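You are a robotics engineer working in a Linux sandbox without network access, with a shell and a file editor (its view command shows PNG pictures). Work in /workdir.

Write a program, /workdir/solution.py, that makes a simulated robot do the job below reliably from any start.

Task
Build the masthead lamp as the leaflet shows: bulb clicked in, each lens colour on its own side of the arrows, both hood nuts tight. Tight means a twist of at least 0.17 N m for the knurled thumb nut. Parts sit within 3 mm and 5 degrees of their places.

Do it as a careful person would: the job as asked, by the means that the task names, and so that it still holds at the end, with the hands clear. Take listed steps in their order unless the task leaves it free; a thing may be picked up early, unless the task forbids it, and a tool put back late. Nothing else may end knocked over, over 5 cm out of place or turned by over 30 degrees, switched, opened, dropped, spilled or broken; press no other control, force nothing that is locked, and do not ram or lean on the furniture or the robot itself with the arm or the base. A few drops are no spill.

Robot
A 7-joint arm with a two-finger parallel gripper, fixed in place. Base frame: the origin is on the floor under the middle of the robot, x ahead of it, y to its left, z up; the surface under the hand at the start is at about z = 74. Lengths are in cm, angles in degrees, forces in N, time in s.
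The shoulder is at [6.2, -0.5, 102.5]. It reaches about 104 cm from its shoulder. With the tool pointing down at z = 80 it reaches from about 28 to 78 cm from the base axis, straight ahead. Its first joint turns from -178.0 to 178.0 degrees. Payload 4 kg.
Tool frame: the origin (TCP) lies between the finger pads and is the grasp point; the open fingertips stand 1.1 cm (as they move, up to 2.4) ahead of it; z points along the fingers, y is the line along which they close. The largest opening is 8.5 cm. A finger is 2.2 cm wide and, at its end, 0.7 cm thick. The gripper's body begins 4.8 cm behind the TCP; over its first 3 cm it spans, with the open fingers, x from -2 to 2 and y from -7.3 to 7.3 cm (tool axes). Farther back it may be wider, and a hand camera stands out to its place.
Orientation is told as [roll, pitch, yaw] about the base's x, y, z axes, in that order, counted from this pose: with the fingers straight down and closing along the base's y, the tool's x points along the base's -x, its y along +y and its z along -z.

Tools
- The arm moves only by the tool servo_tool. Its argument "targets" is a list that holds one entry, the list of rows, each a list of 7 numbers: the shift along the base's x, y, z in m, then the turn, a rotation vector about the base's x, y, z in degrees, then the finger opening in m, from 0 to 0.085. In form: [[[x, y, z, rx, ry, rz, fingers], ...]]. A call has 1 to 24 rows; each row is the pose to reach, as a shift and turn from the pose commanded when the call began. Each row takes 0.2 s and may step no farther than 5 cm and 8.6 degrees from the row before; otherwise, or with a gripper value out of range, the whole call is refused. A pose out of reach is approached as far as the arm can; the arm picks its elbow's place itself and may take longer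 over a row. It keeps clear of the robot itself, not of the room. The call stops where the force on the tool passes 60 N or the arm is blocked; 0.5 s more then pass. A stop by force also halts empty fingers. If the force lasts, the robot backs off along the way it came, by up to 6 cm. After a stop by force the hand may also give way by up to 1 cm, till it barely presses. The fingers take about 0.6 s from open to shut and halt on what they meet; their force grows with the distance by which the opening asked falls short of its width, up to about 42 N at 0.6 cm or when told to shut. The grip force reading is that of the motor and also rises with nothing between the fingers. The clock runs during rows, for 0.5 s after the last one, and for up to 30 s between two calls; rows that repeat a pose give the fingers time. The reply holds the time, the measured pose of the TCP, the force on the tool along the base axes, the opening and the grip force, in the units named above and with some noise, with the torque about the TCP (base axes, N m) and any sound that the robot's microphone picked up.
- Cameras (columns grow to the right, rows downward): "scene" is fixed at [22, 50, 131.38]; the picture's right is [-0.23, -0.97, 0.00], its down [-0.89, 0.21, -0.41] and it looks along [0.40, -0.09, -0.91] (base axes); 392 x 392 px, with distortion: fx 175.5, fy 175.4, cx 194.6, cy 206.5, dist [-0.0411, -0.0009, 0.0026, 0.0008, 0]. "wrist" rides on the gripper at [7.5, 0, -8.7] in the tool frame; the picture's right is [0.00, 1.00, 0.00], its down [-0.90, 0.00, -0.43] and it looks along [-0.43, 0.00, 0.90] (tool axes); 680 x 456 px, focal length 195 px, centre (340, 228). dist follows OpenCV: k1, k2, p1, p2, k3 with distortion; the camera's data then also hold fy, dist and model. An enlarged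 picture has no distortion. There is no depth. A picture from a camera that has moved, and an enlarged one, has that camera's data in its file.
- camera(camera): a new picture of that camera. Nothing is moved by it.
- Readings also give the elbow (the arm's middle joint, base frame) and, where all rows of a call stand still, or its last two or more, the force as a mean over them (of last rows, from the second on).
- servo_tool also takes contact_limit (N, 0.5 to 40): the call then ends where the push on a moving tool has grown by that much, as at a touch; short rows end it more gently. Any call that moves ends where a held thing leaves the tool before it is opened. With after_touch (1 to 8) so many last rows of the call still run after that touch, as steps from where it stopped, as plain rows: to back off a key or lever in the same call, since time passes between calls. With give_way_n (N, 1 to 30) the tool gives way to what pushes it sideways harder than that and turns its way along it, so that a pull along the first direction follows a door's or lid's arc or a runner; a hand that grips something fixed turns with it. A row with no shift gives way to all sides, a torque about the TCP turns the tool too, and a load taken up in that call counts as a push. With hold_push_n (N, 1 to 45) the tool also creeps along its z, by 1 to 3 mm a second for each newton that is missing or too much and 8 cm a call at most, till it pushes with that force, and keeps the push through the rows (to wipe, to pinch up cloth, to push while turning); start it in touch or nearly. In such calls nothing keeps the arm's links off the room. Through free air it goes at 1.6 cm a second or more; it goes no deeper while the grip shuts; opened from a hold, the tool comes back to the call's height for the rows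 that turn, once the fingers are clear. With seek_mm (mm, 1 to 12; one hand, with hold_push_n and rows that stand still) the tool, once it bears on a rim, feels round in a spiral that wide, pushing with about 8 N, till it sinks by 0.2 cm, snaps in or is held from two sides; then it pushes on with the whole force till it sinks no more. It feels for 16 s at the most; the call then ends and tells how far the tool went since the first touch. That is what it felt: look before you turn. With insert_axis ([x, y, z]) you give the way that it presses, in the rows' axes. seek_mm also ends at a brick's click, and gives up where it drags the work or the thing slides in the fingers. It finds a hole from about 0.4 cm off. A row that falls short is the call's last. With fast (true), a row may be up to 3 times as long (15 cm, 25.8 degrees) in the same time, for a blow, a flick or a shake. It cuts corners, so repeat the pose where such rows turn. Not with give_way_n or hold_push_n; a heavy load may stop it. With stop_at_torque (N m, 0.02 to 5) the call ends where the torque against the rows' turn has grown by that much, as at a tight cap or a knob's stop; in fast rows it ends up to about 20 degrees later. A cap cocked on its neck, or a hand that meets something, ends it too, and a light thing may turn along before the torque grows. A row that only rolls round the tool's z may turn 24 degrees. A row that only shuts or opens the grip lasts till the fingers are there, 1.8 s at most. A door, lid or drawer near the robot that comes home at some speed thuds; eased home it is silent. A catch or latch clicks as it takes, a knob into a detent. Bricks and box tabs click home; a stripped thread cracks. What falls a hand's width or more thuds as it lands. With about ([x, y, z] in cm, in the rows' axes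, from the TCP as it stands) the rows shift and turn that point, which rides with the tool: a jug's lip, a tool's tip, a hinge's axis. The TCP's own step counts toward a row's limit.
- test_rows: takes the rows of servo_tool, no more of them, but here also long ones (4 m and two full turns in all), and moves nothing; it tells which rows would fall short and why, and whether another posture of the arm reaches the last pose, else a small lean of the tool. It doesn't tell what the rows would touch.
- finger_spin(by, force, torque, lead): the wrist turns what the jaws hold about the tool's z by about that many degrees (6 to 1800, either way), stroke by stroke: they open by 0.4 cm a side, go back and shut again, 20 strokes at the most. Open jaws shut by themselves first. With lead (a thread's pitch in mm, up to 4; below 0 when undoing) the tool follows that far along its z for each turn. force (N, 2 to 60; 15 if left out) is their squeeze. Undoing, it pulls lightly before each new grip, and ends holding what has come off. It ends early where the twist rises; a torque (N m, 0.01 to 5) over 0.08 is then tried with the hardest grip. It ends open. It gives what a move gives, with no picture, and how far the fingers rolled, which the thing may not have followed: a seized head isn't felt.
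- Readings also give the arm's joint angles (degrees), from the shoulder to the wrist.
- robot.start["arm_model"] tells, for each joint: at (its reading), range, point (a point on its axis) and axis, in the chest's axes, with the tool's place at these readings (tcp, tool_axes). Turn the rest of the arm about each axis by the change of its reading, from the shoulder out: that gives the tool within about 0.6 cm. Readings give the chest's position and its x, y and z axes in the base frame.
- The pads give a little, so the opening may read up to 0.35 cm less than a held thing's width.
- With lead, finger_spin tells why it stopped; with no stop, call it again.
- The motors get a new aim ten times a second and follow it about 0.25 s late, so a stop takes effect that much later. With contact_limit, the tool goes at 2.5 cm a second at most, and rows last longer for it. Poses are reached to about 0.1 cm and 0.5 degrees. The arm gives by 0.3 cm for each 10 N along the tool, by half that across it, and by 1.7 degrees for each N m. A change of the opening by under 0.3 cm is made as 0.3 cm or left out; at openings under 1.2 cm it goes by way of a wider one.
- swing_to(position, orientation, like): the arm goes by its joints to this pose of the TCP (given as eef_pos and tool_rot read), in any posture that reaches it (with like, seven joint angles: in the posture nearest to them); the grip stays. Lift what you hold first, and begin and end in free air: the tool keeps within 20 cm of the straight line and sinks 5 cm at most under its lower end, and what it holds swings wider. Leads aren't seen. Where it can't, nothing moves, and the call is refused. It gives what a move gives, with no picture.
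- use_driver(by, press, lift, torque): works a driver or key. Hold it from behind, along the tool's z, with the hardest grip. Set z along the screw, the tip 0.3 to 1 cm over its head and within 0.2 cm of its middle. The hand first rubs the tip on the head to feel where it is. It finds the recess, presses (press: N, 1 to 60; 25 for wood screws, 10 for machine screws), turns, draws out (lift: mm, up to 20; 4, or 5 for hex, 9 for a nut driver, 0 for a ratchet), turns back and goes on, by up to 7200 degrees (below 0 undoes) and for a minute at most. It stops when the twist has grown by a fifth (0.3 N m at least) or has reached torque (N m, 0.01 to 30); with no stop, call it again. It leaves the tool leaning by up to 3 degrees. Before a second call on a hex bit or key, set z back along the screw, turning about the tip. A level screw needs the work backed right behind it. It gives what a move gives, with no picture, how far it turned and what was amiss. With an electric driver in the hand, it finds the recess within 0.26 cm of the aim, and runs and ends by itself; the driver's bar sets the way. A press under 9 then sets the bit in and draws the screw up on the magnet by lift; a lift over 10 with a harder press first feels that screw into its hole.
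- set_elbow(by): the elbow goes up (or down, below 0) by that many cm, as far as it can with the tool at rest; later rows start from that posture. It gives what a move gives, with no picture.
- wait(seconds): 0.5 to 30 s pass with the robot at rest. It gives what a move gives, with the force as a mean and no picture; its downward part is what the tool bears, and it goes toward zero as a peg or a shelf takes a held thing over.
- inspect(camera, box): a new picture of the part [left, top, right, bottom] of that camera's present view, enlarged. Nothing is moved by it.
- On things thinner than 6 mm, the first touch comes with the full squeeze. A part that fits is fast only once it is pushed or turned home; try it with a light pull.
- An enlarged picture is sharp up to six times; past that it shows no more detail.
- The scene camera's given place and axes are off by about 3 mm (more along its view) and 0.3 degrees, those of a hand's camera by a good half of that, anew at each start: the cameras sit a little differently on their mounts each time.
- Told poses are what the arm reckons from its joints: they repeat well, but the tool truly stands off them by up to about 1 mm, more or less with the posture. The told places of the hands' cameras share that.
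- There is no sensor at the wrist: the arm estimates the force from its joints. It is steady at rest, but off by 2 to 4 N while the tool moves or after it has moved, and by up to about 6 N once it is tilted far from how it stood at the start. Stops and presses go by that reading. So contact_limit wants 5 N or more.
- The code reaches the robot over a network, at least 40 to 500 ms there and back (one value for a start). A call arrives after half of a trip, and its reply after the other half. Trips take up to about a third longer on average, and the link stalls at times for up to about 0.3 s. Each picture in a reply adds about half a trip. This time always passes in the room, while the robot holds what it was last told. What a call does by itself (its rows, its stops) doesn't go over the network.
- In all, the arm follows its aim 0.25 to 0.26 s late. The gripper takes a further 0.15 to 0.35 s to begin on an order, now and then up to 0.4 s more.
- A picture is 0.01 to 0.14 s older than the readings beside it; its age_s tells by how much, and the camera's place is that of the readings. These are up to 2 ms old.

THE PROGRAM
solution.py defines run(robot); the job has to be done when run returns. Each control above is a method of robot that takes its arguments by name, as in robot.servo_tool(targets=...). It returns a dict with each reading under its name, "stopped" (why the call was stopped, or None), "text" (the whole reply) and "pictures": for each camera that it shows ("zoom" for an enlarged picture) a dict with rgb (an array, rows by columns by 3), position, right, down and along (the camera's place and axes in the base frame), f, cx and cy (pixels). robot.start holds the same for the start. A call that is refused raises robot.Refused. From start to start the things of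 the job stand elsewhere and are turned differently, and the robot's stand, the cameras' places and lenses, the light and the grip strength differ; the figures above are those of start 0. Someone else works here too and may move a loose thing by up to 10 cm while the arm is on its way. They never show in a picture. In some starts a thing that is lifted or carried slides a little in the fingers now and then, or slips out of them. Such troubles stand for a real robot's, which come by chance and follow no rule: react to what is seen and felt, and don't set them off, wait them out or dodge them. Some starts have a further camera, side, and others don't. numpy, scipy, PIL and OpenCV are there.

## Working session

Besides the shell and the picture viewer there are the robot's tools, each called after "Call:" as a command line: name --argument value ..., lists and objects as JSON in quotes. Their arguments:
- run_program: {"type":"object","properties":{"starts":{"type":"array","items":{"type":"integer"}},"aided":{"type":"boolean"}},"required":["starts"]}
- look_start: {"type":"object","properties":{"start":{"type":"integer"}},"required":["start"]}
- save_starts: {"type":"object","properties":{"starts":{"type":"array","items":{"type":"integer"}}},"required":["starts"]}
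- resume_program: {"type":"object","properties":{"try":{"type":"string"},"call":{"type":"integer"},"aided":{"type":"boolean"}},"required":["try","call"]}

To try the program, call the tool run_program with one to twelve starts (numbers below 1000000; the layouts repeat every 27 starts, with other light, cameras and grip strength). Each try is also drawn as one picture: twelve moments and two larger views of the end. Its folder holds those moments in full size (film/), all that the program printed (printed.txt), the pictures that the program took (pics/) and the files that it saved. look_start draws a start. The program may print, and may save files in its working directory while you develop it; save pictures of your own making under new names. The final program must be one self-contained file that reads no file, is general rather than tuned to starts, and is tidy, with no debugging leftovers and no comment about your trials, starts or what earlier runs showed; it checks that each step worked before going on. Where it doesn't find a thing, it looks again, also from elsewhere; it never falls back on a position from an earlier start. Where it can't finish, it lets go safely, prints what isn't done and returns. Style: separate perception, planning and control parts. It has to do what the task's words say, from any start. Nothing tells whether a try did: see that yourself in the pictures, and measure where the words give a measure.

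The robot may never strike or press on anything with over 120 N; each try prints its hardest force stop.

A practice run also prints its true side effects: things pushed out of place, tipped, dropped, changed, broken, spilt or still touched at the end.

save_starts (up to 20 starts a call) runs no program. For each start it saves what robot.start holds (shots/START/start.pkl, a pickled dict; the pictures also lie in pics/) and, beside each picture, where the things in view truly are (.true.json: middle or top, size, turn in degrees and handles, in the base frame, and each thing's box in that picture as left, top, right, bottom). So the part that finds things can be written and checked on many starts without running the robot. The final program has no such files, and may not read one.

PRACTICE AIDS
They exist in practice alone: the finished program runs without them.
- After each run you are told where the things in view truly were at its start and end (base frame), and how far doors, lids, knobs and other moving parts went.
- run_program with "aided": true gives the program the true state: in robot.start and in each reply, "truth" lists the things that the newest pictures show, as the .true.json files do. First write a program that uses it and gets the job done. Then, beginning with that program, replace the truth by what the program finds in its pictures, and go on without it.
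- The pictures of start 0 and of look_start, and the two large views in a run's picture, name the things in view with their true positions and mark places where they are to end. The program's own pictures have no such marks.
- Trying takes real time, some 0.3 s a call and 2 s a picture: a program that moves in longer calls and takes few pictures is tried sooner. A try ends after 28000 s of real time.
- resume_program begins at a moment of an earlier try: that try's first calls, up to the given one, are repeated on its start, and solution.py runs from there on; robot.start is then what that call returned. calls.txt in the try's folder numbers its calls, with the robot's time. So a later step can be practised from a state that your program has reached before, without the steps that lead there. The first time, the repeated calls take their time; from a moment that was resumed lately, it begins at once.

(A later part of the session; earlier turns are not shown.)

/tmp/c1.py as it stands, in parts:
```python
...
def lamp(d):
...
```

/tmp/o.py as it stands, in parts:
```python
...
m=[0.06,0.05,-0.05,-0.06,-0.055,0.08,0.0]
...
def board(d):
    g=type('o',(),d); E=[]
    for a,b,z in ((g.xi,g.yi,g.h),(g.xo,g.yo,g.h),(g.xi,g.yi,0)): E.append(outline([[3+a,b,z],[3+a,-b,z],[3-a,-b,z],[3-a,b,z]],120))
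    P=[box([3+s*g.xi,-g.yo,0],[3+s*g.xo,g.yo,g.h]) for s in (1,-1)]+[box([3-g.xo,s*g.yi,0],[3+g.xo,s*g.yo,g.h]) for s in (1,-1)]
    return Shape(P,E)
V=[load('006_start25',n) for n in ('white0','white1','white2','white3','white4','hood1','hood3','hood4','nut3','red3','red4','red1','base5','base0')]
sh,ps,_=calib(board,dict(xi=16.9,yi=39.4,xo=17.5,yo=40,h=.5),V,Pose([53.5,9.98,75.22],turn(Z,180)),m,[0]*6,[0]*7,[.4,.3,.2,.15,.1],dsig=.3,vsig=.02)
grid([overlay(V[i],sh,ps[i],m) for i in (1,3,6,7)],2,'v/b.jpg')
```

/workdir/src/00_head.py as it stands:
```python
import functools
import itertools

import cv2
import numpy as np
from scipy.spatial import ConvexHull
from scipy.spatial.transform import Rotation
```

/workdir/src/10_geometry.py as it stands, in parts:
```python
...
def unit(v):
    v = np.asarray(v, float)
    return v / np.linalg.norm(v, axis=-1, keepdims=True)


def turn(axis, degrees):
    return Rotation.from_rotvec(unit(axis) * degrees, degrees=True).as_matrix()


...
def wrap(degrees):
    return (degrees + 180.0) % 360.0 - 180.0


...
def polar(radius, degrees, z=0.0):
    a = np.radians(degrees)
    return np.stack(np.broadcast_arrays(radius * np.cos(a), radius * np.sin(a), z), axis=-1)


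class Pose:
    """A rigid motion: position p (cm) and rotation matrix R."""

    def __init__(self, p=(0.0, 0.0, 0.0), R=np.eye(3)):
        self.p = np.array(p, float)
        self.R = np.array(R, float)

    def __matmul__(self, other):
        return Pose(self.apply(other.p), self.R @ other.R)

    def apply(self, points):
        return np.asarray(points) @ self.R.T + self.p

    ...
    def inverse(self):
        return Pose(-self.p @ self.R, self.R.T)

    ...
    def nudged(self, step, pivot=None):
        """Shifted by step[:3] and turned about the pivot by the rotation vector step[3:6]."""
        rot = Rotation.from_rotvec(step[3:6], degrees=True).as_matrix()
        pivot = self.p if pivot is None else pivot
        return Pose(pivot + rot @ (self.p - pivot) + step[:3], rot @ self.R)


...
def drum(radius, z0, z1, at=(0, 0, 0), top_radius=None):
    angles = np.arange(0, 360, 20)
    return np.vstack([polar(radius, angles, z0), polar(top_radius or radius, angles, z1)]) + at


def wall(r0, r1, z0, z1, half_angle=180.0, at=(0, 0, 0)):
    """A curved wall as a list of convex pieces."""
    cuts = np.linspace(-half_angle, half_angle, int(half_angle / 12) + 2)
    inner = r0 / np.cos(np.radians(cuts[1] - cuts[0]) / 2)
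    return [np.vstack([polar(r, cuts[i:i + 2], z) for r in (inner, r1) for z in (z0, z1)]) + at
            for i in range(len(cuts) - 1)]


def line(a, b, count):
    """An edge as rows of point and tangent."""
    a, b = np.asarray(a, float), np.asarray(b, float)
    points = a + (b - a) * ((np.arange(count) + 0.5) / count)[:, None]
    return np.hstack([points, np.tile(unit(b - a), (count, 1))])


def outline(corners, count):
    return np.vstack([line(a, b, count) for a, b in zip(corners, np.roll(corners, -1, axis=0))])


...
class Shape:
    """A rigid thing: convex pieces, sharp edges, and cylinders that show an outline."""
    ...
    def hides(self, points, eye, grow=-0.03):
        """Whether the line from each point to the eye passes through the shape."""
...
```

View /workdir/v/b.jpg

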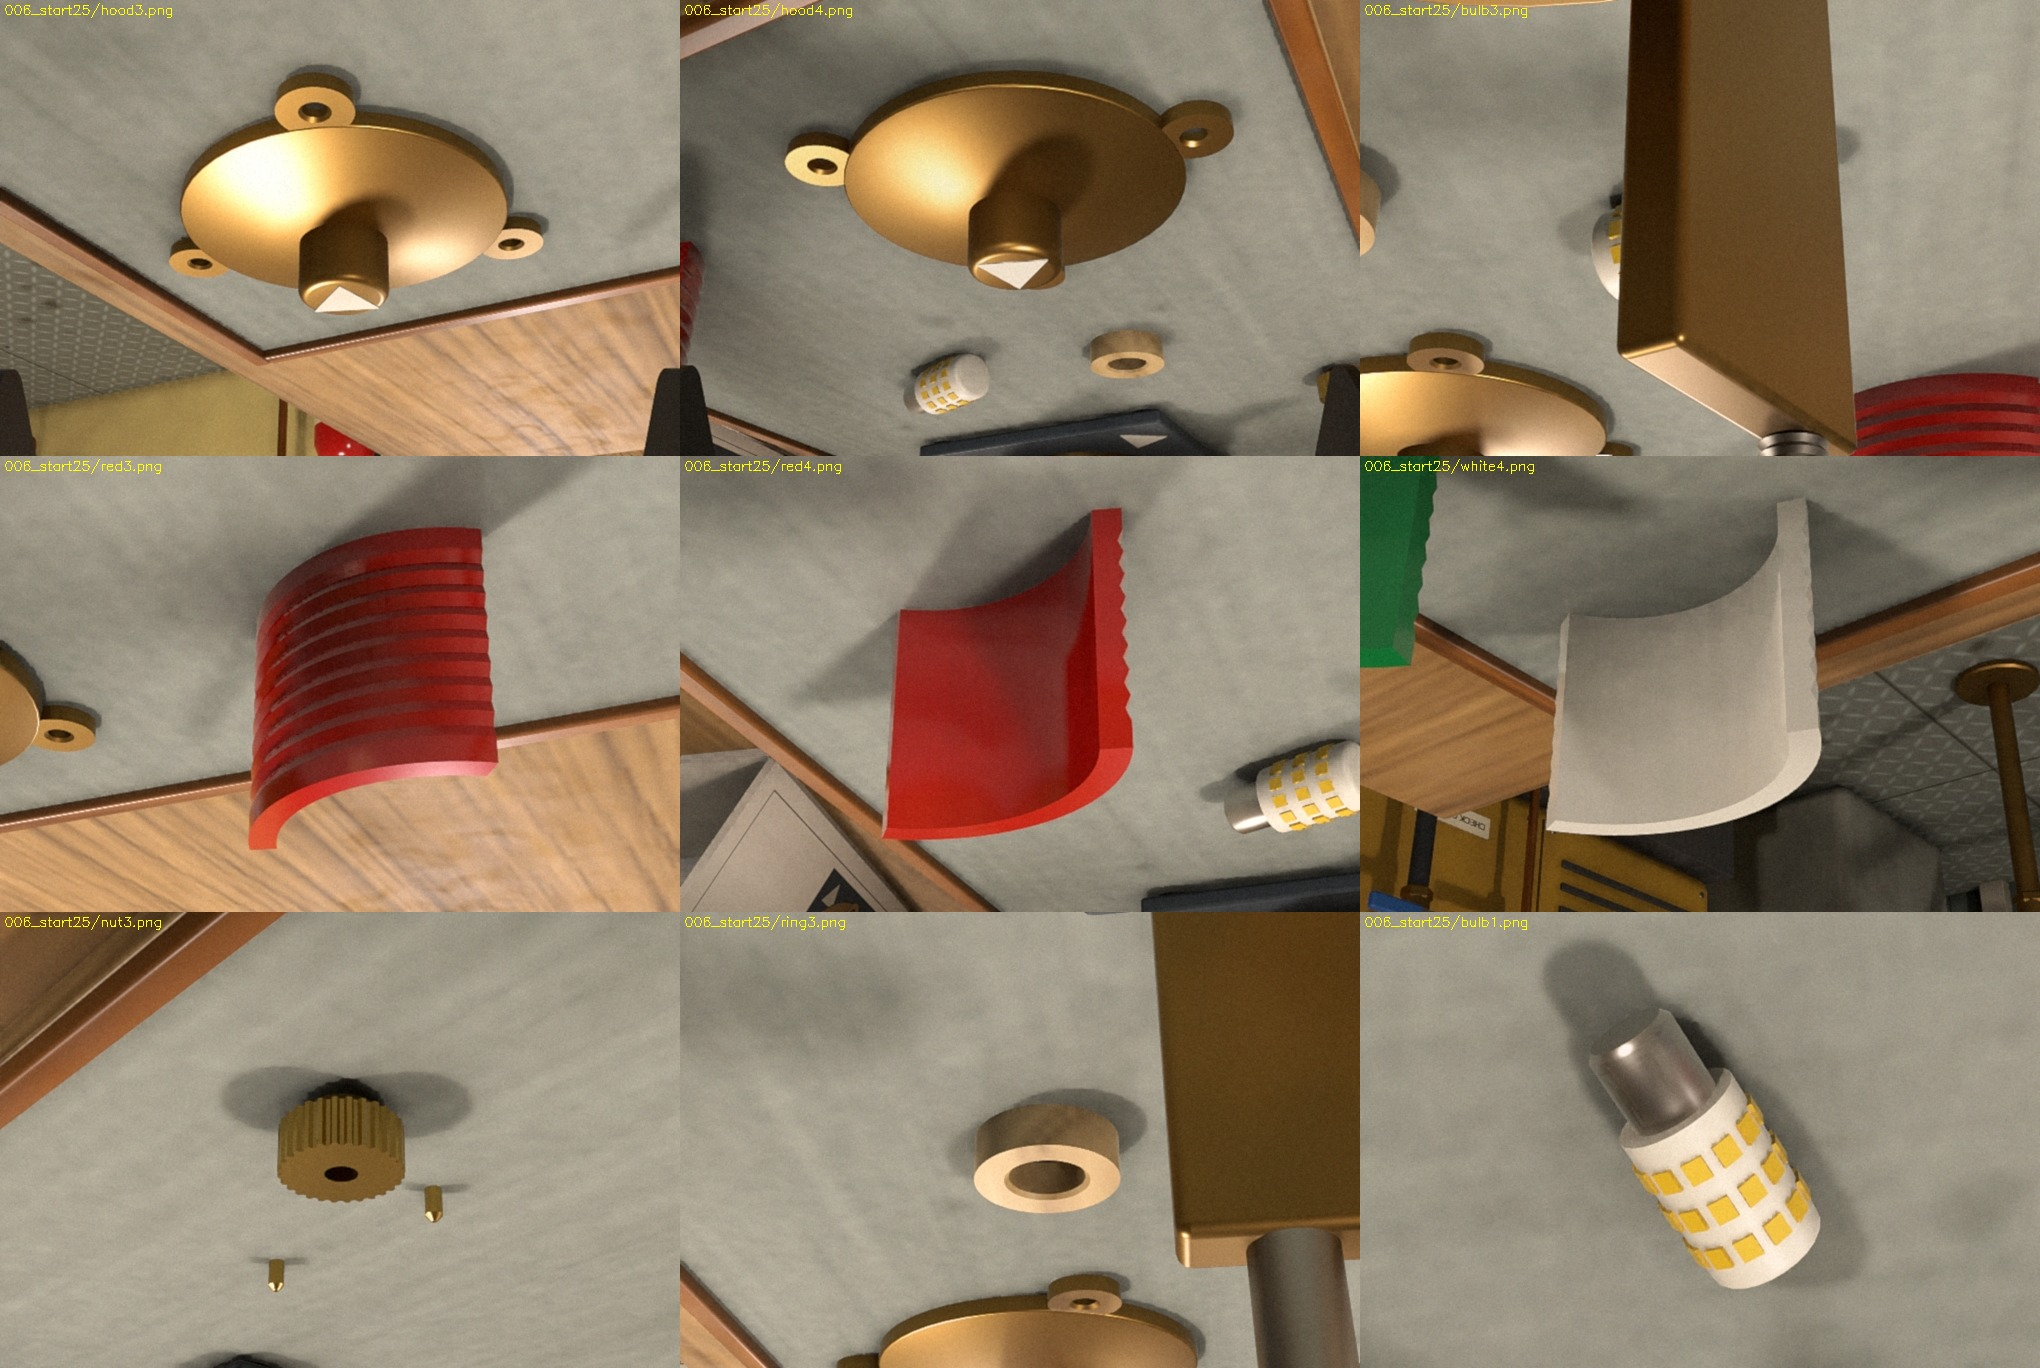

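```bash
cd /workdir && sed -i "s/^sh,ps,_=calib(board/V=[v for v in V if visible(v,board(dict(xi=16.9,yi=39.4,xo=17.5,yo=40,h=.5)),Pose([53.5,9.98,75.22],turn(Z,180)),m)[1].sum()>20]\nsh,ps,_=calib(board/; s/^grid(\[overlay.*//" /tmp/o.py && python3 /tmp/o.py
cat > src/20_models.py <<'E'
# ----------------------------------------------------------------------------
# Models. The lamp's frame: x along the arrows, y to the left, z up from the board.
# ----------------------------------------------------------------------------

ORIGIN = np.zeros(3)
BOARD_LOW, BOARD_HIGH = np.array([-14.5, -40.0]), np.array([20.5, 40.0])
BOARD_THICKNESS = 1.2
RING_AT, RING_HEIGHT = np.array([9.0, 16.0, 0.0]), 1.0
PEGS_AT = ([11.0, -13.4, 0.0], [11.0, -19.0, 0.0])
GROOVE_FLOOR, GROOVE_LIP, SOCKET_TOP, POST_TOP, STUD_TOP = 3.87, 4.4, 5.8, 9.9, 11.9
POST_ANGLES, STUD_CIRCLE = (0.0, 112.5, -112.5), 5.81
LENS_INNER, LENS_OUTER, LENS_HEIGHT = 3.95, 4.61, 5.96
BULB_RADIUS, CAP_LENGTH, BULB_LENGTH = 1.05, 1.5, 4.6
HOOD_RADIUS, LUG_HEIGHT, KNOB_RADIUS, HOOD_HEIGHT = 5.18, 0.47, 1.4, 3.2
NUT_RADIUS, NUT_HEIGHT = 1.24, 1.4
PAD_HALF_WIDTH, PAD_LENGTH = 1.1, 3.75


def arrow(tip, tail, half_width, y, z, count):
    return outline(np.array([[tip, y, z], [tail, y + half_width, z], [tail, y - half_width, z]]), count)


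def lamp_shape():
    pieces = [box([-7.5, -7.5, 0], [7.5, 7.5, 0.8]), drum(5.0, 0.8, 3.4), drum(6.6, 3.4, GROOVE_FLOOR),
              drum(3.78, GROOVE_FLOOR, GROOVE_LIP), drum(1.2, GROOVE_LIP, SOCKET_TOP),
              *wall(4.72, 5.02, GROOVE_FLOOR, GROOVE_LIP)]
    edges = [arrow(7.09, 4.8, 1.37, side * 5.03, 0.97, 8) for side in (1, -1)]
    edges += [outline(polar(7.51 * 2 ** 0.5, np.arange(45, 360, 90), z), 12) for z in (0.0, 0.8)]
    edges += [arc(6.6, GROOVE_FLOOR, 60), arc(6.6, 3.4, 40), arc(3.77, GROOVE_LIP, 24), arc(4.72, GROOVE_LIP, 24),
              arc(1.2, SOCKET_TOP, 24), arc(1.2, GROOVE_LIP, 16)]
    cylinders = [(1.2, GROOVE_LIP, SOCKET_TOP, ORIGIN, 4)]
    for angle, top in zip(POST_ANGLES, (11.1, STUD_TOP, STUD_TOP)):
        post = box([3.63, -0.29, GROOVE_FLOOR], [6.49, 0.29, POST_TOP], Pose(R=turn(Z, angle)))
        stud = polar(STUD_CIRCLE, angle)
        pieces += [post, drum(0.29, POST_TOP, top, stud)]
        edges += [line(post[i], post[i + 1], 8) for i in (0, 2, 4, 6)] + [outline(post[[1, 3, 7, 5]], 3)]
        cylinders.append((0.29, POST_TOP, top - 0.2, stud, 6))
    return Shape(pieces, edges, cylinders)


def ring_shape():
    edges = [arc(1.6, RING_HEIGHT, 40), arc(1.6, 0, 24), arc(0.83, RING_HEIGHT - 0.1, 24)]
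    return Shape(wall(0.83, 1.6, 0, RING_HEIGHT - 0.05), edges, [(1.6, 0, RING_HEIGHT, ORIGIN, 4)])


def fittings_shape():
    """The board's rim and pegs."""
    (x0, y0), (x1, y1) = BOARD_LOW, BOARD_HIGH
    strips = [(x0, y0, x1, y0 + 0.7), (x0, y1 - 0.7, x1, y1), (x0, y0, x0 + 0.7, y1), (x1 - 0.7, y0, x1, y1)]
    return Shape([box([a, b, -BOARD_THICKNESS], [c, d, 0.4]) for a, b, c, d in strips]
                 + [drum(0.25, 0, 0.75, at) for at in PEGS_AT])


def lens_shape(half_angle):
    edges = [arc(r, z, count, half_angle=half_angle)
             for r in (LENS_INNER, LENS_OUTER) for z, count in ((0, 16), (LENS_HEIGHT, 24))]
    for end in (half_angle, -half_angle):
        edges.append(line(polar(LENS_INNER, end), polar(LENS_INNER, end, LENS_HEIGHT), 12))
        edges += [line(polar(LENS_INNER, end, z), polar(LENS_OUTER, end, z), 4) for z in (0, LENS_HEIGHT)]
        edges += [line(polar(LENS_OUTER, end, z), polar(LENS_OUTER, end, z + 0.7), 2) for z in (0, LENS_HEIGHT - 0.7)]
    return Shape(wall(LENS_INNER, LENS_OUTER, 0, LENS_HEIGHT, half_angle), edges)


def hood_shape():
    pieces = [drum(HOOD_RADIUS, 0, LUG_HEIGHT), drum(HOOD_RADIUS, LUG_HEIGHT, 1.3, top_radius=KNOB_RADIUS),
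              drum(KNOB_RADIUS, 1.3, HOOD_HEIGHT - 0.1)]
    edges = [arc(HOOD_RADIUS, LUG_HEIGHT, 48), arc(HOOD_RADIUS, 0, 36), arc(KNOB_RADIUS, 1.3, 12),
             arrow(1.04, -0.72, 1.06, 0, HOOD_HEIGHT + 0.05, 7)]
    for angle in POST_ANGLES:
        at = polar(STUD_CIRCLE, angle)
        pieces.append(drum(1.06, 0, LUG_HEIGHT, at))
        edges += [arc(1.06, LUG_HEIGHT, 20, at), arc(1.06, 0, 12, at), arc(0.43, LUG_HEIGHT, 10, at)]
    return Shape(pieces, edges, [(KNOB_RADIUS, 1.3, HOOD_HEIGHT - 0.4, ORIGIN, 4)])


def bulb_shape():
    pieces = [drum(BULB_RADIUS, CAP_LENGTH, BULB_LENGTH - 0.15), drum(0.75, 0.1, CAP_LENGTH),
              drum(0.9, BULB_LENGTH - 0.15, BULB_LENGTH), drum(0.62, 0, 0.1)]
    edges = [arc(BULB_RADIUS, CAP_LENGTH, 36), arc(0.755, CAP_LENGTH, 16), arc(0.63, 0, 24), arc(0.92, BULB_LENGTH, 30)]
    edges += [arc(1.09, row + side * 0.21, 18) for row in (2.2, 3.0, 3.8) for side in (-1, 1)]
    return Shape(pieces, edges, [(1.06, CAP_LENGTH, BULB_LENGTH - 0.3, ORIGIN, 10), (0.755, 0.1, CAP_LENGTH, ORIGIN, 10)])


def nut_shape():
    edges = [arc(NUT_RADIUS - 0.01, NUT_HEIGHT, 60), arc(NUT_RADIUS - 0.01, 0.4, 40), arc(0.32, NUT_HEIGHT, 24)]
    return Shape([drum(1.2, 0.4, NUT_HEIGHT), drum(0.6, 0, 0.4)], edges, [(NUT_RADIUS, 0.4, NUT_HEIGHT, ORIGIN, 4)])


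def fingertip(opening):
    """How far the fingertips stand ahead of the tool centre point."""
    return np.sqrt(5.75 ** 2 - (opening / 2 - 0.57) ** 2) - 3.3


@functools.lru_cache(None)
def pads_shape(opening):
    tip, w = fingertip(opening), PAD_HALF_WIDTH
    profile = [(w, tip - PAD_LENGTH), (w, tip - 0.25), (w - 0.4, tip), (0.4 - w, tip), (-w, tip - 0.25), (-w, tip - PAD_LENGTH)]
    pieces, edges = [], []
    for side in (1, -1):
        face, back = (np.array([[x, side * (opening / 2 + d), z] for x, z in profile]) for d in (0.0, 0.68))
        pieces.append(np.vstack([face, back]))
        edges += [line(back[0], back[1], 10), line(face[1], back[1], 8), line(face[2], face[3], 6),
                  line(face[4], face[5], 12), line(face[0], back[0], 6)]
    return Shape(pieces, edges)


@functools.lru_cache(None)
def hand_shape(opening):
    """The gripper with its camera and the wrist, in the tool's frame."""
    tip, half, w = fingertip(opening), opening / 2, PAD_HALF_WIDTH
    finger = [box([-w, half, tip - PAD_LENGTH], [w, half + 0.7, tip]),
              box([-0.8, half + 0.7, tip - 4.5], [0.8, half + 1.45, tip - 0.6]),
              np.vstack([box([-1.45, half + 0.05, tip - 4.8], [1.45, half + 1.6, tip - PAD_LENGTH]),
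                         box([-2.0, 0.6, -8.4], [2.0, 2.4, -6.0])]),
              np.vstack([box([-1.3, half + 1.4, tip - 5.4], [1.3, half + 3.4, tip - 4.2]),
                         box([-1.3, 3.0, -9.6], [1.3, 7.0 + 0.05 * opening, -6.8])])]
    body = [box([-2.0, -4.2, -10], [2.0, 4.2, -7.5]), box([-2.0, -2.0, -8], [2.0, 2.0, -4.8]),
            drum(4.0, -15, -10), drum(4.8, -36, -15), box([-5.6, -1.9, -12.2], [-3, 1.9, -8.3]),
            box([3.5, -4.6, -17.2], [8.2, 4.6, -13.5])]
    camera = np.array([[x, y, z] for x, z in ((6.4, -9.4), (8.9, -8.3), (10, -10.6), (3.8, -12.8)) for y in (-2.2, 2.2)])
    return Shape(finger + [piece * [1, -1, 1] for piece in finger] + body + [camera])


@functools.lru_cache(None)
def sight_blocker(opening):
    """What the hand camera can see of the gripper."""
    return Shape(hand_shape(opening).pieces[:10])


LAMP, RING, FITTINGS = lamp_shape(), ring_shape(), fittings_shape()
BULB, HOOD, NUT = bulb_shape(), hood_shape(), nut_shape()
SIDE_LENS, STERN_LENS = lens_shape(51.2), lens_shape(62.7)


E
cat > src/30_perception.py <<'E'
# ----------------------------------------------------------------------------
# Perception
# ----------------------------------------------------------------------------

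Fit = collections.namedtuple("Fit", "pose support count")
Matches = collections.namedtuple("Matches", "points pixels normals weights scale")

ON_BOARD = np.array([0.5, 0.5, 0.0, 0.0, 0.0, 8.0])


def camera_pose(picture):
    axes = np.array([picture["right"], picture["down"], picture["along"]]).T
    return Pose(picture["position"], Rotation.from_matrix(axes).as_matrix())


def sample(image, pixels):
    pixels = np.atleast_3d(pixels).astype(np.float32)
    return cv2.remap(image, pixels[..., 0], pixels[..., 1], cv2.INTER_LINEAR, borderMode=cv2.BORDER_REPLICATE)


def solve(residuals, start, sigmas, scale):
    """Robust least squares; each unknown is drawn to zero by its sigma, and held there where that is 0."""
    x = start.copy()
    free = np.flatnonzero(sigmas)
    for _ in range(3):
        errors, weights = residuals(x)
        slopes = np.stack([(residuals(x + 1e-3 * np.eye(len(x))[i])[0] - errors) / 1e-3 for i in free], axis=1)
        weights = weights / (scale * (1 + (errors / scale) ** 2)) ** 2
        prior = 1 / sigmas[free] ** 2
        x[free] -= np.linalg.solve(slopes.T @ (slopes * weights[:, None]) + np.diag(prior),
                                   slopes.T @ (weights * errors) + prior * x[free])
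    return x


class View:
    """A picture of the hand camera, with the tool's pose and the camera's mount on the tool."""

    def __init__(self, picture, told_mount, mount, opening):
        self.tool = camera_pose(picture) @ told_mount.inverse()
        self.camera = self.tool @ mount
        self.opening = round(opening, 1)
        self.focal = picture["f"]
        self.centre = np.array([picture["cx"], picture["cy"]]) - 0.5
        self.rgb = np.asarray(picture["rgb"])
        self.size = np.array(self.rgb.shape[1::-1])
        self.image = cv2.GaussianBlur(self.rgb.astype(np.float32), (0, 0), 1.0)
        slopes = np.linalg.norm(self.image[::3, 1:] - self.image[::3, :-1], axis=2)
        self.grain = max(1.0, float(np.median(slopes)))

    def project(self, points, camera=None):
        local = (camera or self.camera).local(points)
        return self.centre + self.focal * local[..., :2] / np.maximum(local[..., 2:], 0.1)

    def scale(self, point):
        """Pixels to a centimetre at a point."""
        return self.focal / max(self.camera.local(point)[2], 1.0)

    def sees(self, points, blockers=(), hand=True):
        pixels = self.project(points)
        seen = ((pixels > 3) & (pixels < self.size - 4)).all(axis=1)
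        eye = self.camera.p
        if hand:
            seen &= ~sight_blocker(self.opening).hides(self.tool.local(points), self.tool.local(eye), 0.08)
        for shape, pose in blockers:
            ends = self.project(pose.apply(shape.corners))
            near = seen & ((pixels > ends.min(axis=0)) & (pixels < ends.max(axis=0))).all(axis=1)
            if near.any():
                seen[near] = ~shape.hides(pose.local(points[near]), pose.local(eye))
        return seen

    def match(self, shape, pose, reach, blockers=(), hand=True):
        """For each visible edge point of the shape, the picture's nearest strong edge within reach (cm)."""
        edges = shape.edges(pose.local(self.camera.p))
        edges = edges[self.sees(pose.apply(edges[:, :3]), [(shape, pose), *blockers], hand)]
        scale = self.scale(pose.apply(shape.middle))
        if not len(edges):
            return Matches(np.zeros((0, 3)), np.zeros((0, 2)), np.zeros((0, 2)), np.zeros(0), scale)
        pixels = self.project(pose.apply(edges[:, :3]))
        along = unit(self.project(pose.apply(edges[:, :3] + 0.01 * edges[:, 3:])) - pixels + 1e-9)
        normals = along @ [[0, 1], [-1, 0]]
        span = max(2.0, reach * scale)
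        steps = np.arange(-int(span) - 2, int(span) + 2.1, 0.5)
        track = pixels[:, None] + steps[:, None] * normals[:, None]
        profile = sum(sample(self.image, track + k * along[:, None]) for k in (-2, 0, 2)) / 3
        slope = np.linalg.norm(profile[:, 2:] - profile[:, :-2], axis=2) / self.grain
        before, here, after = slope[:, :-2], slope[:, 1:-1], slope[:, 2:]
        steps = steps[2:-2]
        strength = here / (here + 4.0) * ((here >= before) & (here > after) & (here > 2.0))
        best = (strength * np.exp(-(steps / span) ** 2)).argmax(axis=1)
        at = (np.arange(len(best)), best)
        offsets = steps[best] + 0.25 * (before[at] - after[at]) / np.minimum(before[at] - 2 * here[at] + after[at], -1e-6)
        offsets = np.where(strength[at] > 0, offsets, 0.0)
        return Matches(edges[:, :3], pixels + offsets[:, None] * normals, normals, strength[at], scale)

    def misfit(self, matches, pose, camera=None):
        """Distances in cm between the shape's edges and the picture's."""
        pixels = self.project(pose.apply(matches.points), camera)
        return ((pixels - matches.pixels) * matches.normals).sum(axis=1) / matches.scale

    def colour(self, points, blockers=()):
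        points = points[self.sees(points, blockers)]
        return sample(self.image, self.project(points)[None])[0] if len(points) else np.zeros((0, 3))


def judge(shape, pose, views, blockers=(), hand=True):
    """The share of the shape's visible edge points that lie on an edge of the pictures."""
    hits = []
    for view in views:
        matches = view.match(shape, pose, 0.08, blockers, hand)
        tolerance = max(0.05, 0.9 / matches.scale)
        hits.append(np.minimum(matches.weights / 0.6, 1) * np.exp(-(view.misfit(matches, pose) / tolerance) ** 2 / 2))
    hits = np.concatenate(hits)
    return Fit(pose, float(hits.sum() / (len(hits) + 5)), len(hits))


def refine(shape, pose, views, sigmas, blockers=(), reaches=(0.4, 0.25, 0.12, 0.07), axes=np.eye(3), pivot=None):
    """Fit a shape to the pictures' edges. The sigmas (cm, degrees) say how free it is along and about the axes."""
    pivot = pose.apply(shape.middle) if pivot is None else pivot

    def placed(x):
        return pose.nudged(np.r_[axes @ x[:3], axes @ x[3:]], pivot)

    def residuals(x):
        trial = placed(x)
        return (np.concatenate([view.misfit(m, trial) for view, m in zip(views, matches)]),
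                np.concatenate([m.weights for m in matches]))

    step = np.zeros(6)
    for reach in reaches:
        matches = [view.match(shape, placed(step), reach, blockers) for view in views]
        step = solve(residuals, step, np.asarray(sigmas, float), reach / 2)
    return judge(shape, placed(step), views, blockers)


def calibrate(lamp, views, pad_views, mount):
    """The camera's true mount and the lamp's pose, from pictures of the lamp and of the finger pads."""
    sigmas = np.array([0.5, 0.5, 0.5, 0, 0, 2, 0.3, 0.3, 0.3, 0.3, 0.3, 0.3])

    def residuals(x):
        pose, trial = lamp.nudged(x[:6]), mount.nudged(x[6:])
        errors = [view.misfit(m, pose, view.tool @ trial) for view, m in zip(views, on_lamp)]
        errors += [view.misfit(m, view.tool, view.tool @ trial) for view, m in zip(pad_views, on_pads)]
        return np.concatenate(errors), np.concatenate([m.weights for m in on_lamp] + [2 * m.weights for m in on_pads])

    step = np.zeros(12)
    for reach in (0.5, 0.4, 0.25, 0.15, 0.1, 0.07, 0.07):
        on_lamp = [view.match(LAMP, lamp.nudged(step[:6]), reach) for view in views]
        on_pads = [view.match(pads_shape(view.opening), view.tool, reach, hand=False) for view in pad_views]
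        step = solve(residuals, step, sigmas, reach / 2)
        for view in views + pad_views:
            view.camera = view.tool @ mount.nudged(step[6:])
    return mount.nudged(step[6:]), judge(LAMP, lamp.nudged(step[:6]), views)


class EdgeMap:
    """Edge directions of several pictures, laid onto level planes over a patch of the board."""

    def __init__(self, views, frame, low, high, cell):
        self.views, self.frame, self.cell = views, frame, cell
        self.low = np.asarray(low, float)
        self.shape = tuple(np.ceil((np.asarray(high) - low) / cell).astype(int))
        self.border = int(11.0 / cell)
        self.layers = {}

    def layer(self, height):
        """Twice the edge direction as a complex number, its size the edge's strength."""
        level = round(height / self.cell)
        if level not in self.layers:
            xs, ys = (low + self.cell / 2 * (np.arange(2 * (n + 2 * self.border)) - 2 * self.border)
                      for low, n in zip(self.low, self.shape))
            points = self.frame.apply(np.stack(np.broadcast_arrays(xs[:, None], ys, level * self.cell), axis=-1))
            total, count = 0.0, 0.0
            for view in self.views:
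                pixels = view.project(points)
                seen = sample(self.open_sight(view), pixels) * ((pixels > 1) & (pixels < view.size - 2)).all(axis=-1)
                blur = max(0.3, 0.2 * self.cell * view.scale(points[len(xs) // 2, len(ys) // 2]))
                flat = sample(cv2.GaussianBlur(view.rgb, (0, 0), blur), pixels).astype(np.float32)
                slope = cv2.Sobel(flat, -1, 0, 1) + 1j * cv2.Sobel(flat, -1, 1, 0)
                field = (slope ** 2).sum(axis=2)
                total = total + seen * field / (np.abs(field) + 70.0 ** 2)
                count = count + seen
            total = total / np.maximum(count, 1.0) ** 0.75
            smooth = cv2.GaussianBlur(np.dstack([total.real, total.imag]).astype(np.float32), (0, 0), 0.8)[::2, ::2]
            self.layers[level] = np.ascontiguousarray(smooth.transpose(2, 0, 1))
        return self.layers[level]

    @staticmethod
    @functools.lru_cache(8)
    def open_sight(view):
        mask = np.ones(view.rgb.shape[:2], np.float32)
        for piece in sight_blocker(view.opening).pieces:
            pixels = np.clip(view.project(view.tool.apply(piece)), -20000, 20000)
            hull = cv2.convexHull(pixels.astype(np.int32))
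            cv2.fillConvexPoly(mask, hull, 0.0)
        return cv2.erode(mask, np.ones((9, 9)))

    def find(self, shape, rest, yaws, count):
        """The likeliest poses of a shape that lies as in its pose of rest, turned by one of the yaws."""
        above = rest.local([0.0, 0.0, 1e4])
        edges = shape.edges(above)
        edges = edges[~shape.hides(edges[:, :3], above) & (np.abs(edges[:, 3:] @ rest.R[2]) < 0.7)]
        edges = edges[::1 + len(edges) // 160]
        scores = np.zeros((len(yaws), *self.shape), np.float32)
        for score, yaw in zip(scores, yaws):
            pose = Pose(R=turn(Z, yaw)) @ rest
            tangents = edges[:, 3:] @ pose.R.T
            twice = 2 * np.arctan2(tangents[:, 1], tangents[:, 0])
            for point, angle in zip(pose.apply(edges[:, :3]), twice):
                i, j = np.round(point[:2] / self.cell).astype(int) + self.border
                patch = self.layer(point[2])[:, i:i + self.shape[0], j:j + self.shape[1]]
                score -= np.float32(np.cos(angle)) * patch[0] + np.float32(np.sin(angle)) * patch[1]
        poses = []
        for _ in range(count):
            k, i, j = np.unravel_index(scores.argmax(), scores.shape)
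            poses.append(self.frame @ Pose([*(self.low + self.cell * np.array([i, j])), 0], turn(Z, yaws[k])) @ rest)
            near = int(1.2 / self.cell)
            alike = np.abs(wrap(np.asarray(yaws) - yaws[k])) < 35
            scores[alike, max(i - near, 0):i + near + 1, max(j - near, 0):j + near + 1] = -np.inf
        return poses


E
sed -i '1i import collections' src/00_head.py
```

```text
[ 10.967 -18.985   0.726] [ 10.936 -13.398   0.685]
med res 0.0175 pose [53.5   9.98 75.22] [0. 0. 0.] mount [ 0.06   0.05  -0.05  -0.06  -0.055  0.08   0.   ] 
shifts [0.019 0.017 0.018]
{'xi': 16.731, 'yi': 39.331, 'xo': 17.447, 'yo': 39.903, 'h': 0.378}
```

```bash
cd /workdir; ls; cat src/00_head.py src/10_geometry.py
```

```text
dev.py
kin.py
lib0.py
m.py
pics
runs
shots
solution.py
src
start0
v
import collections
import functools
import itertools

import cv2
import numpy as np
from scipy.spatial import ConvexHull
from scipy.spatial.transform import Rotation

# ----------------------------------------------------------------------------
# Geometry
# ----------------------------------------------------------------------------

X, Y, Z = np.eye(3)
TOOL_DOWN = np.diag([-1.0, 1.0, -1.0])


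def unit(v):
    v = np.asarray(v, float)
    return v / np.linalg.norm(v, axis=-1, keepdims=True)


def turn(axis, degrees):
    return Rotation.from_rotvec(unit(axis) * degrees, degrees=True).as_matrix()


def turn_vector(rot):
    return Rotation.from_matrix(rot).as_rotvec(degrees=True)


def heading(v):
    return float(np.degrees(np.arctan2(v[1], v[0])))


def wrap(degrees):
    return (degrees + 180.0) % 360.0 - 180.0


def angle_between(a, b):
    return float(np.degrees(np.arccos(np.clip(unit(a) @ unit(b), -1, 1))))


def polar(radius, degrees, z=0.0):
    a = np.radians(degrees)
    return np.stack(np.broadcast_arrays(radius * np.cos(a), radius * np.sin(a), z), axis=-1)


class Pose:
    """A rigid motion: position p (cm) and rotation matrix R."""

    def __init__(self, p=(0.0, 0.0, 0.0), R=np.eye(3)):
        self.p = np.array(p, float)
        self.R = np.array(R, float)

    def __matmul__(self, other):
        return Pose(self.apply(other.p), self.R @ other.R)

    def apply(self, points):
        return np.asarray(points) @ self.R.T + self.p

    def local(self, points):
        return (np.asarray(points) - self.p) @ self.R

    def inverse(self):
        return Pose(-self.p @ self.R, self.R.T)

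    def shifted(self, shift):
        return Pose(self.p + shift, self.R)

    def raised(self, height):
        return self.shifted(Z * height)

    def nudged(self, step, pivot=None):
        """Shifted by step[:3] and turned about the pivot by the rotation vector step[3:6]."""
        rot = Rotation.from_rotvec(step[3:6], degrees=True).as_matrix()
        pivot = self.p if pivot is None else pivot
        return Pose(pivot + rot @ (self.p - pivot) + step[:3], rot @ self.R)


def box(low, high, pose=Pose()):
    return pose.apply(np.array(list(itertools.product(*zip(low, high))), float))


def drum(radius, z0, z1, at=(0, 0, 0), top_radius=None):
    angles = np.arange(0, 360, 20)
    return np.vstack([polar(radius, angles, z0), polar(top_radius or radius, angles, z1)]) + at


def wall(r0, r1, z0, z1, half_angle=180.0, at=(0, 0, 0)):
    """A curved wall as a list of convex pieces."""
    cuts = np.linspace(-half_angle, half_angle, int(half_angle / 12) + 2)
    inner = r0 / np.cos(np.radians(cuts[1] - cuts[0]) / 2)
    return [np.vstack([polar(r, cuts[i:i + 2], z) for r in (inner, r1) for z in (z0, z1)]) + at
            for i in range(len(cuts) - 1)]


def line(a, b, count):
    """An edge as rows of point and tangent."""
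    a, b = np.asarray(a, float), np.asarray(b, float)
    points = a + (b - a) * ((np.arange(count) + 0.5) / count)[:, None]
    return np.hstack([points, np.tile(unit(b - a), (count, 1))])


def outline(corners, count):
    return np.vstack([line(a, b, count) for a, b in zip(corners, np.roll(corners, -1, axis=0))])


def arc(radius, z, count, at=(0, 0, 0), half_angle=180.0):
    angles = half_angle * (2 * (np.arange(count) + 0.5) / count - 1)
    return np.hstack([polar(radius, angles, z) + at, polar(1.0, angles + 90)])


class Shape:
    """A rigid thing: convex pieces, sharp edges, and cylinders that show an outline."""

    def __init__(self, pieces, edges=(), cylinders=()):
        self.pieces = pieces
        self.corners = np.vstack(pieces)
        self.middle = (self.corners.min(axis=0) + self.corners.max(axis=0)) / 2
        self.radius = float(np.linalg.norm(self.corners - self.middle, axis=1).max())
        self.sharp = np.vstack(edges) if len(edges) else np.zeros((0, 6))
        self.cylinders = cylinders
        planes = [np.unique(ConvexHull(piece).equations.round(5), axis=0) for piece in pieces]
        self.first = np.cumsum([0] + [len(p) for p in planes[:-1]])
        self.planes = np.vstack(planes)

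    def edges(self, eye):
        """All edges as seen from a point of the shape's frame, the hidden ones included."""
        rows = [self.sharp]
        for radius, z0, z1, at, count in self.cylinders:
            away = eye - at
            spread = np.degrees(np.arccos(radius / max(np.hypot(*away[:2]), radius)))
            for side in (-1, 1):
                foot = polar(radius, heading(away) + side * spread) + at
                rows.append(line(foot + Z * z0, foot + Z * z1, count))
        return np.vstack(rows)

    def distance(self, points):
        """Distance of each point from the surface, below zero inside; a little short near corners."""
        heights = points @ self.planes[:, :3].T + self.planes[:, 3]
        return np.maximum.reduceat(heights, self.first, axis=1).min(axis=1)

    def hides(self, points, eye, grow=-0.03):
        """Whether the line from each point to the eye passes through the shape."""
        height = points @ self.planes[:, :3].T + self.planes[:, 3] - grow
        slope = (eye - points) @ self.planes[:, :3].T
        slope[np.abs(slope) < 1e-9] = 1e-9
        cross = -height / slope
        enter = np.maximum.reduceat(np.where(slope < 0, cross, 0.0), self.first, axis=1)
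        leave = np.minimum.reduceat(np.where(slope > 0, cross, 1.0), self.first, axis=1)
        return (leave > np.maximum(enter, 0.0)).any(axis=1)

    def skin(self):
        """Points all over the shape, about half a centimetre apart."""
        points = [self.corners]
        for piece in self.pieces:
            for a, b, c in piece[ConvexHull(piece).simplices]:
                n = int(max(np.linalg.norm(b - a), np.linalg.norm(c - a), np.linalg.norm(c - b)) / 0.5) + 1
                u, v = np.triu_indices(n + 1)
                points.append(a + np.outer(u / n, b - a) + np.outer(1 - v / n, c - a))
        points = np.vstack(points)
        return points[np.unique(np.round(points / 0.4), axis=0, return_index=True)[1]]
```

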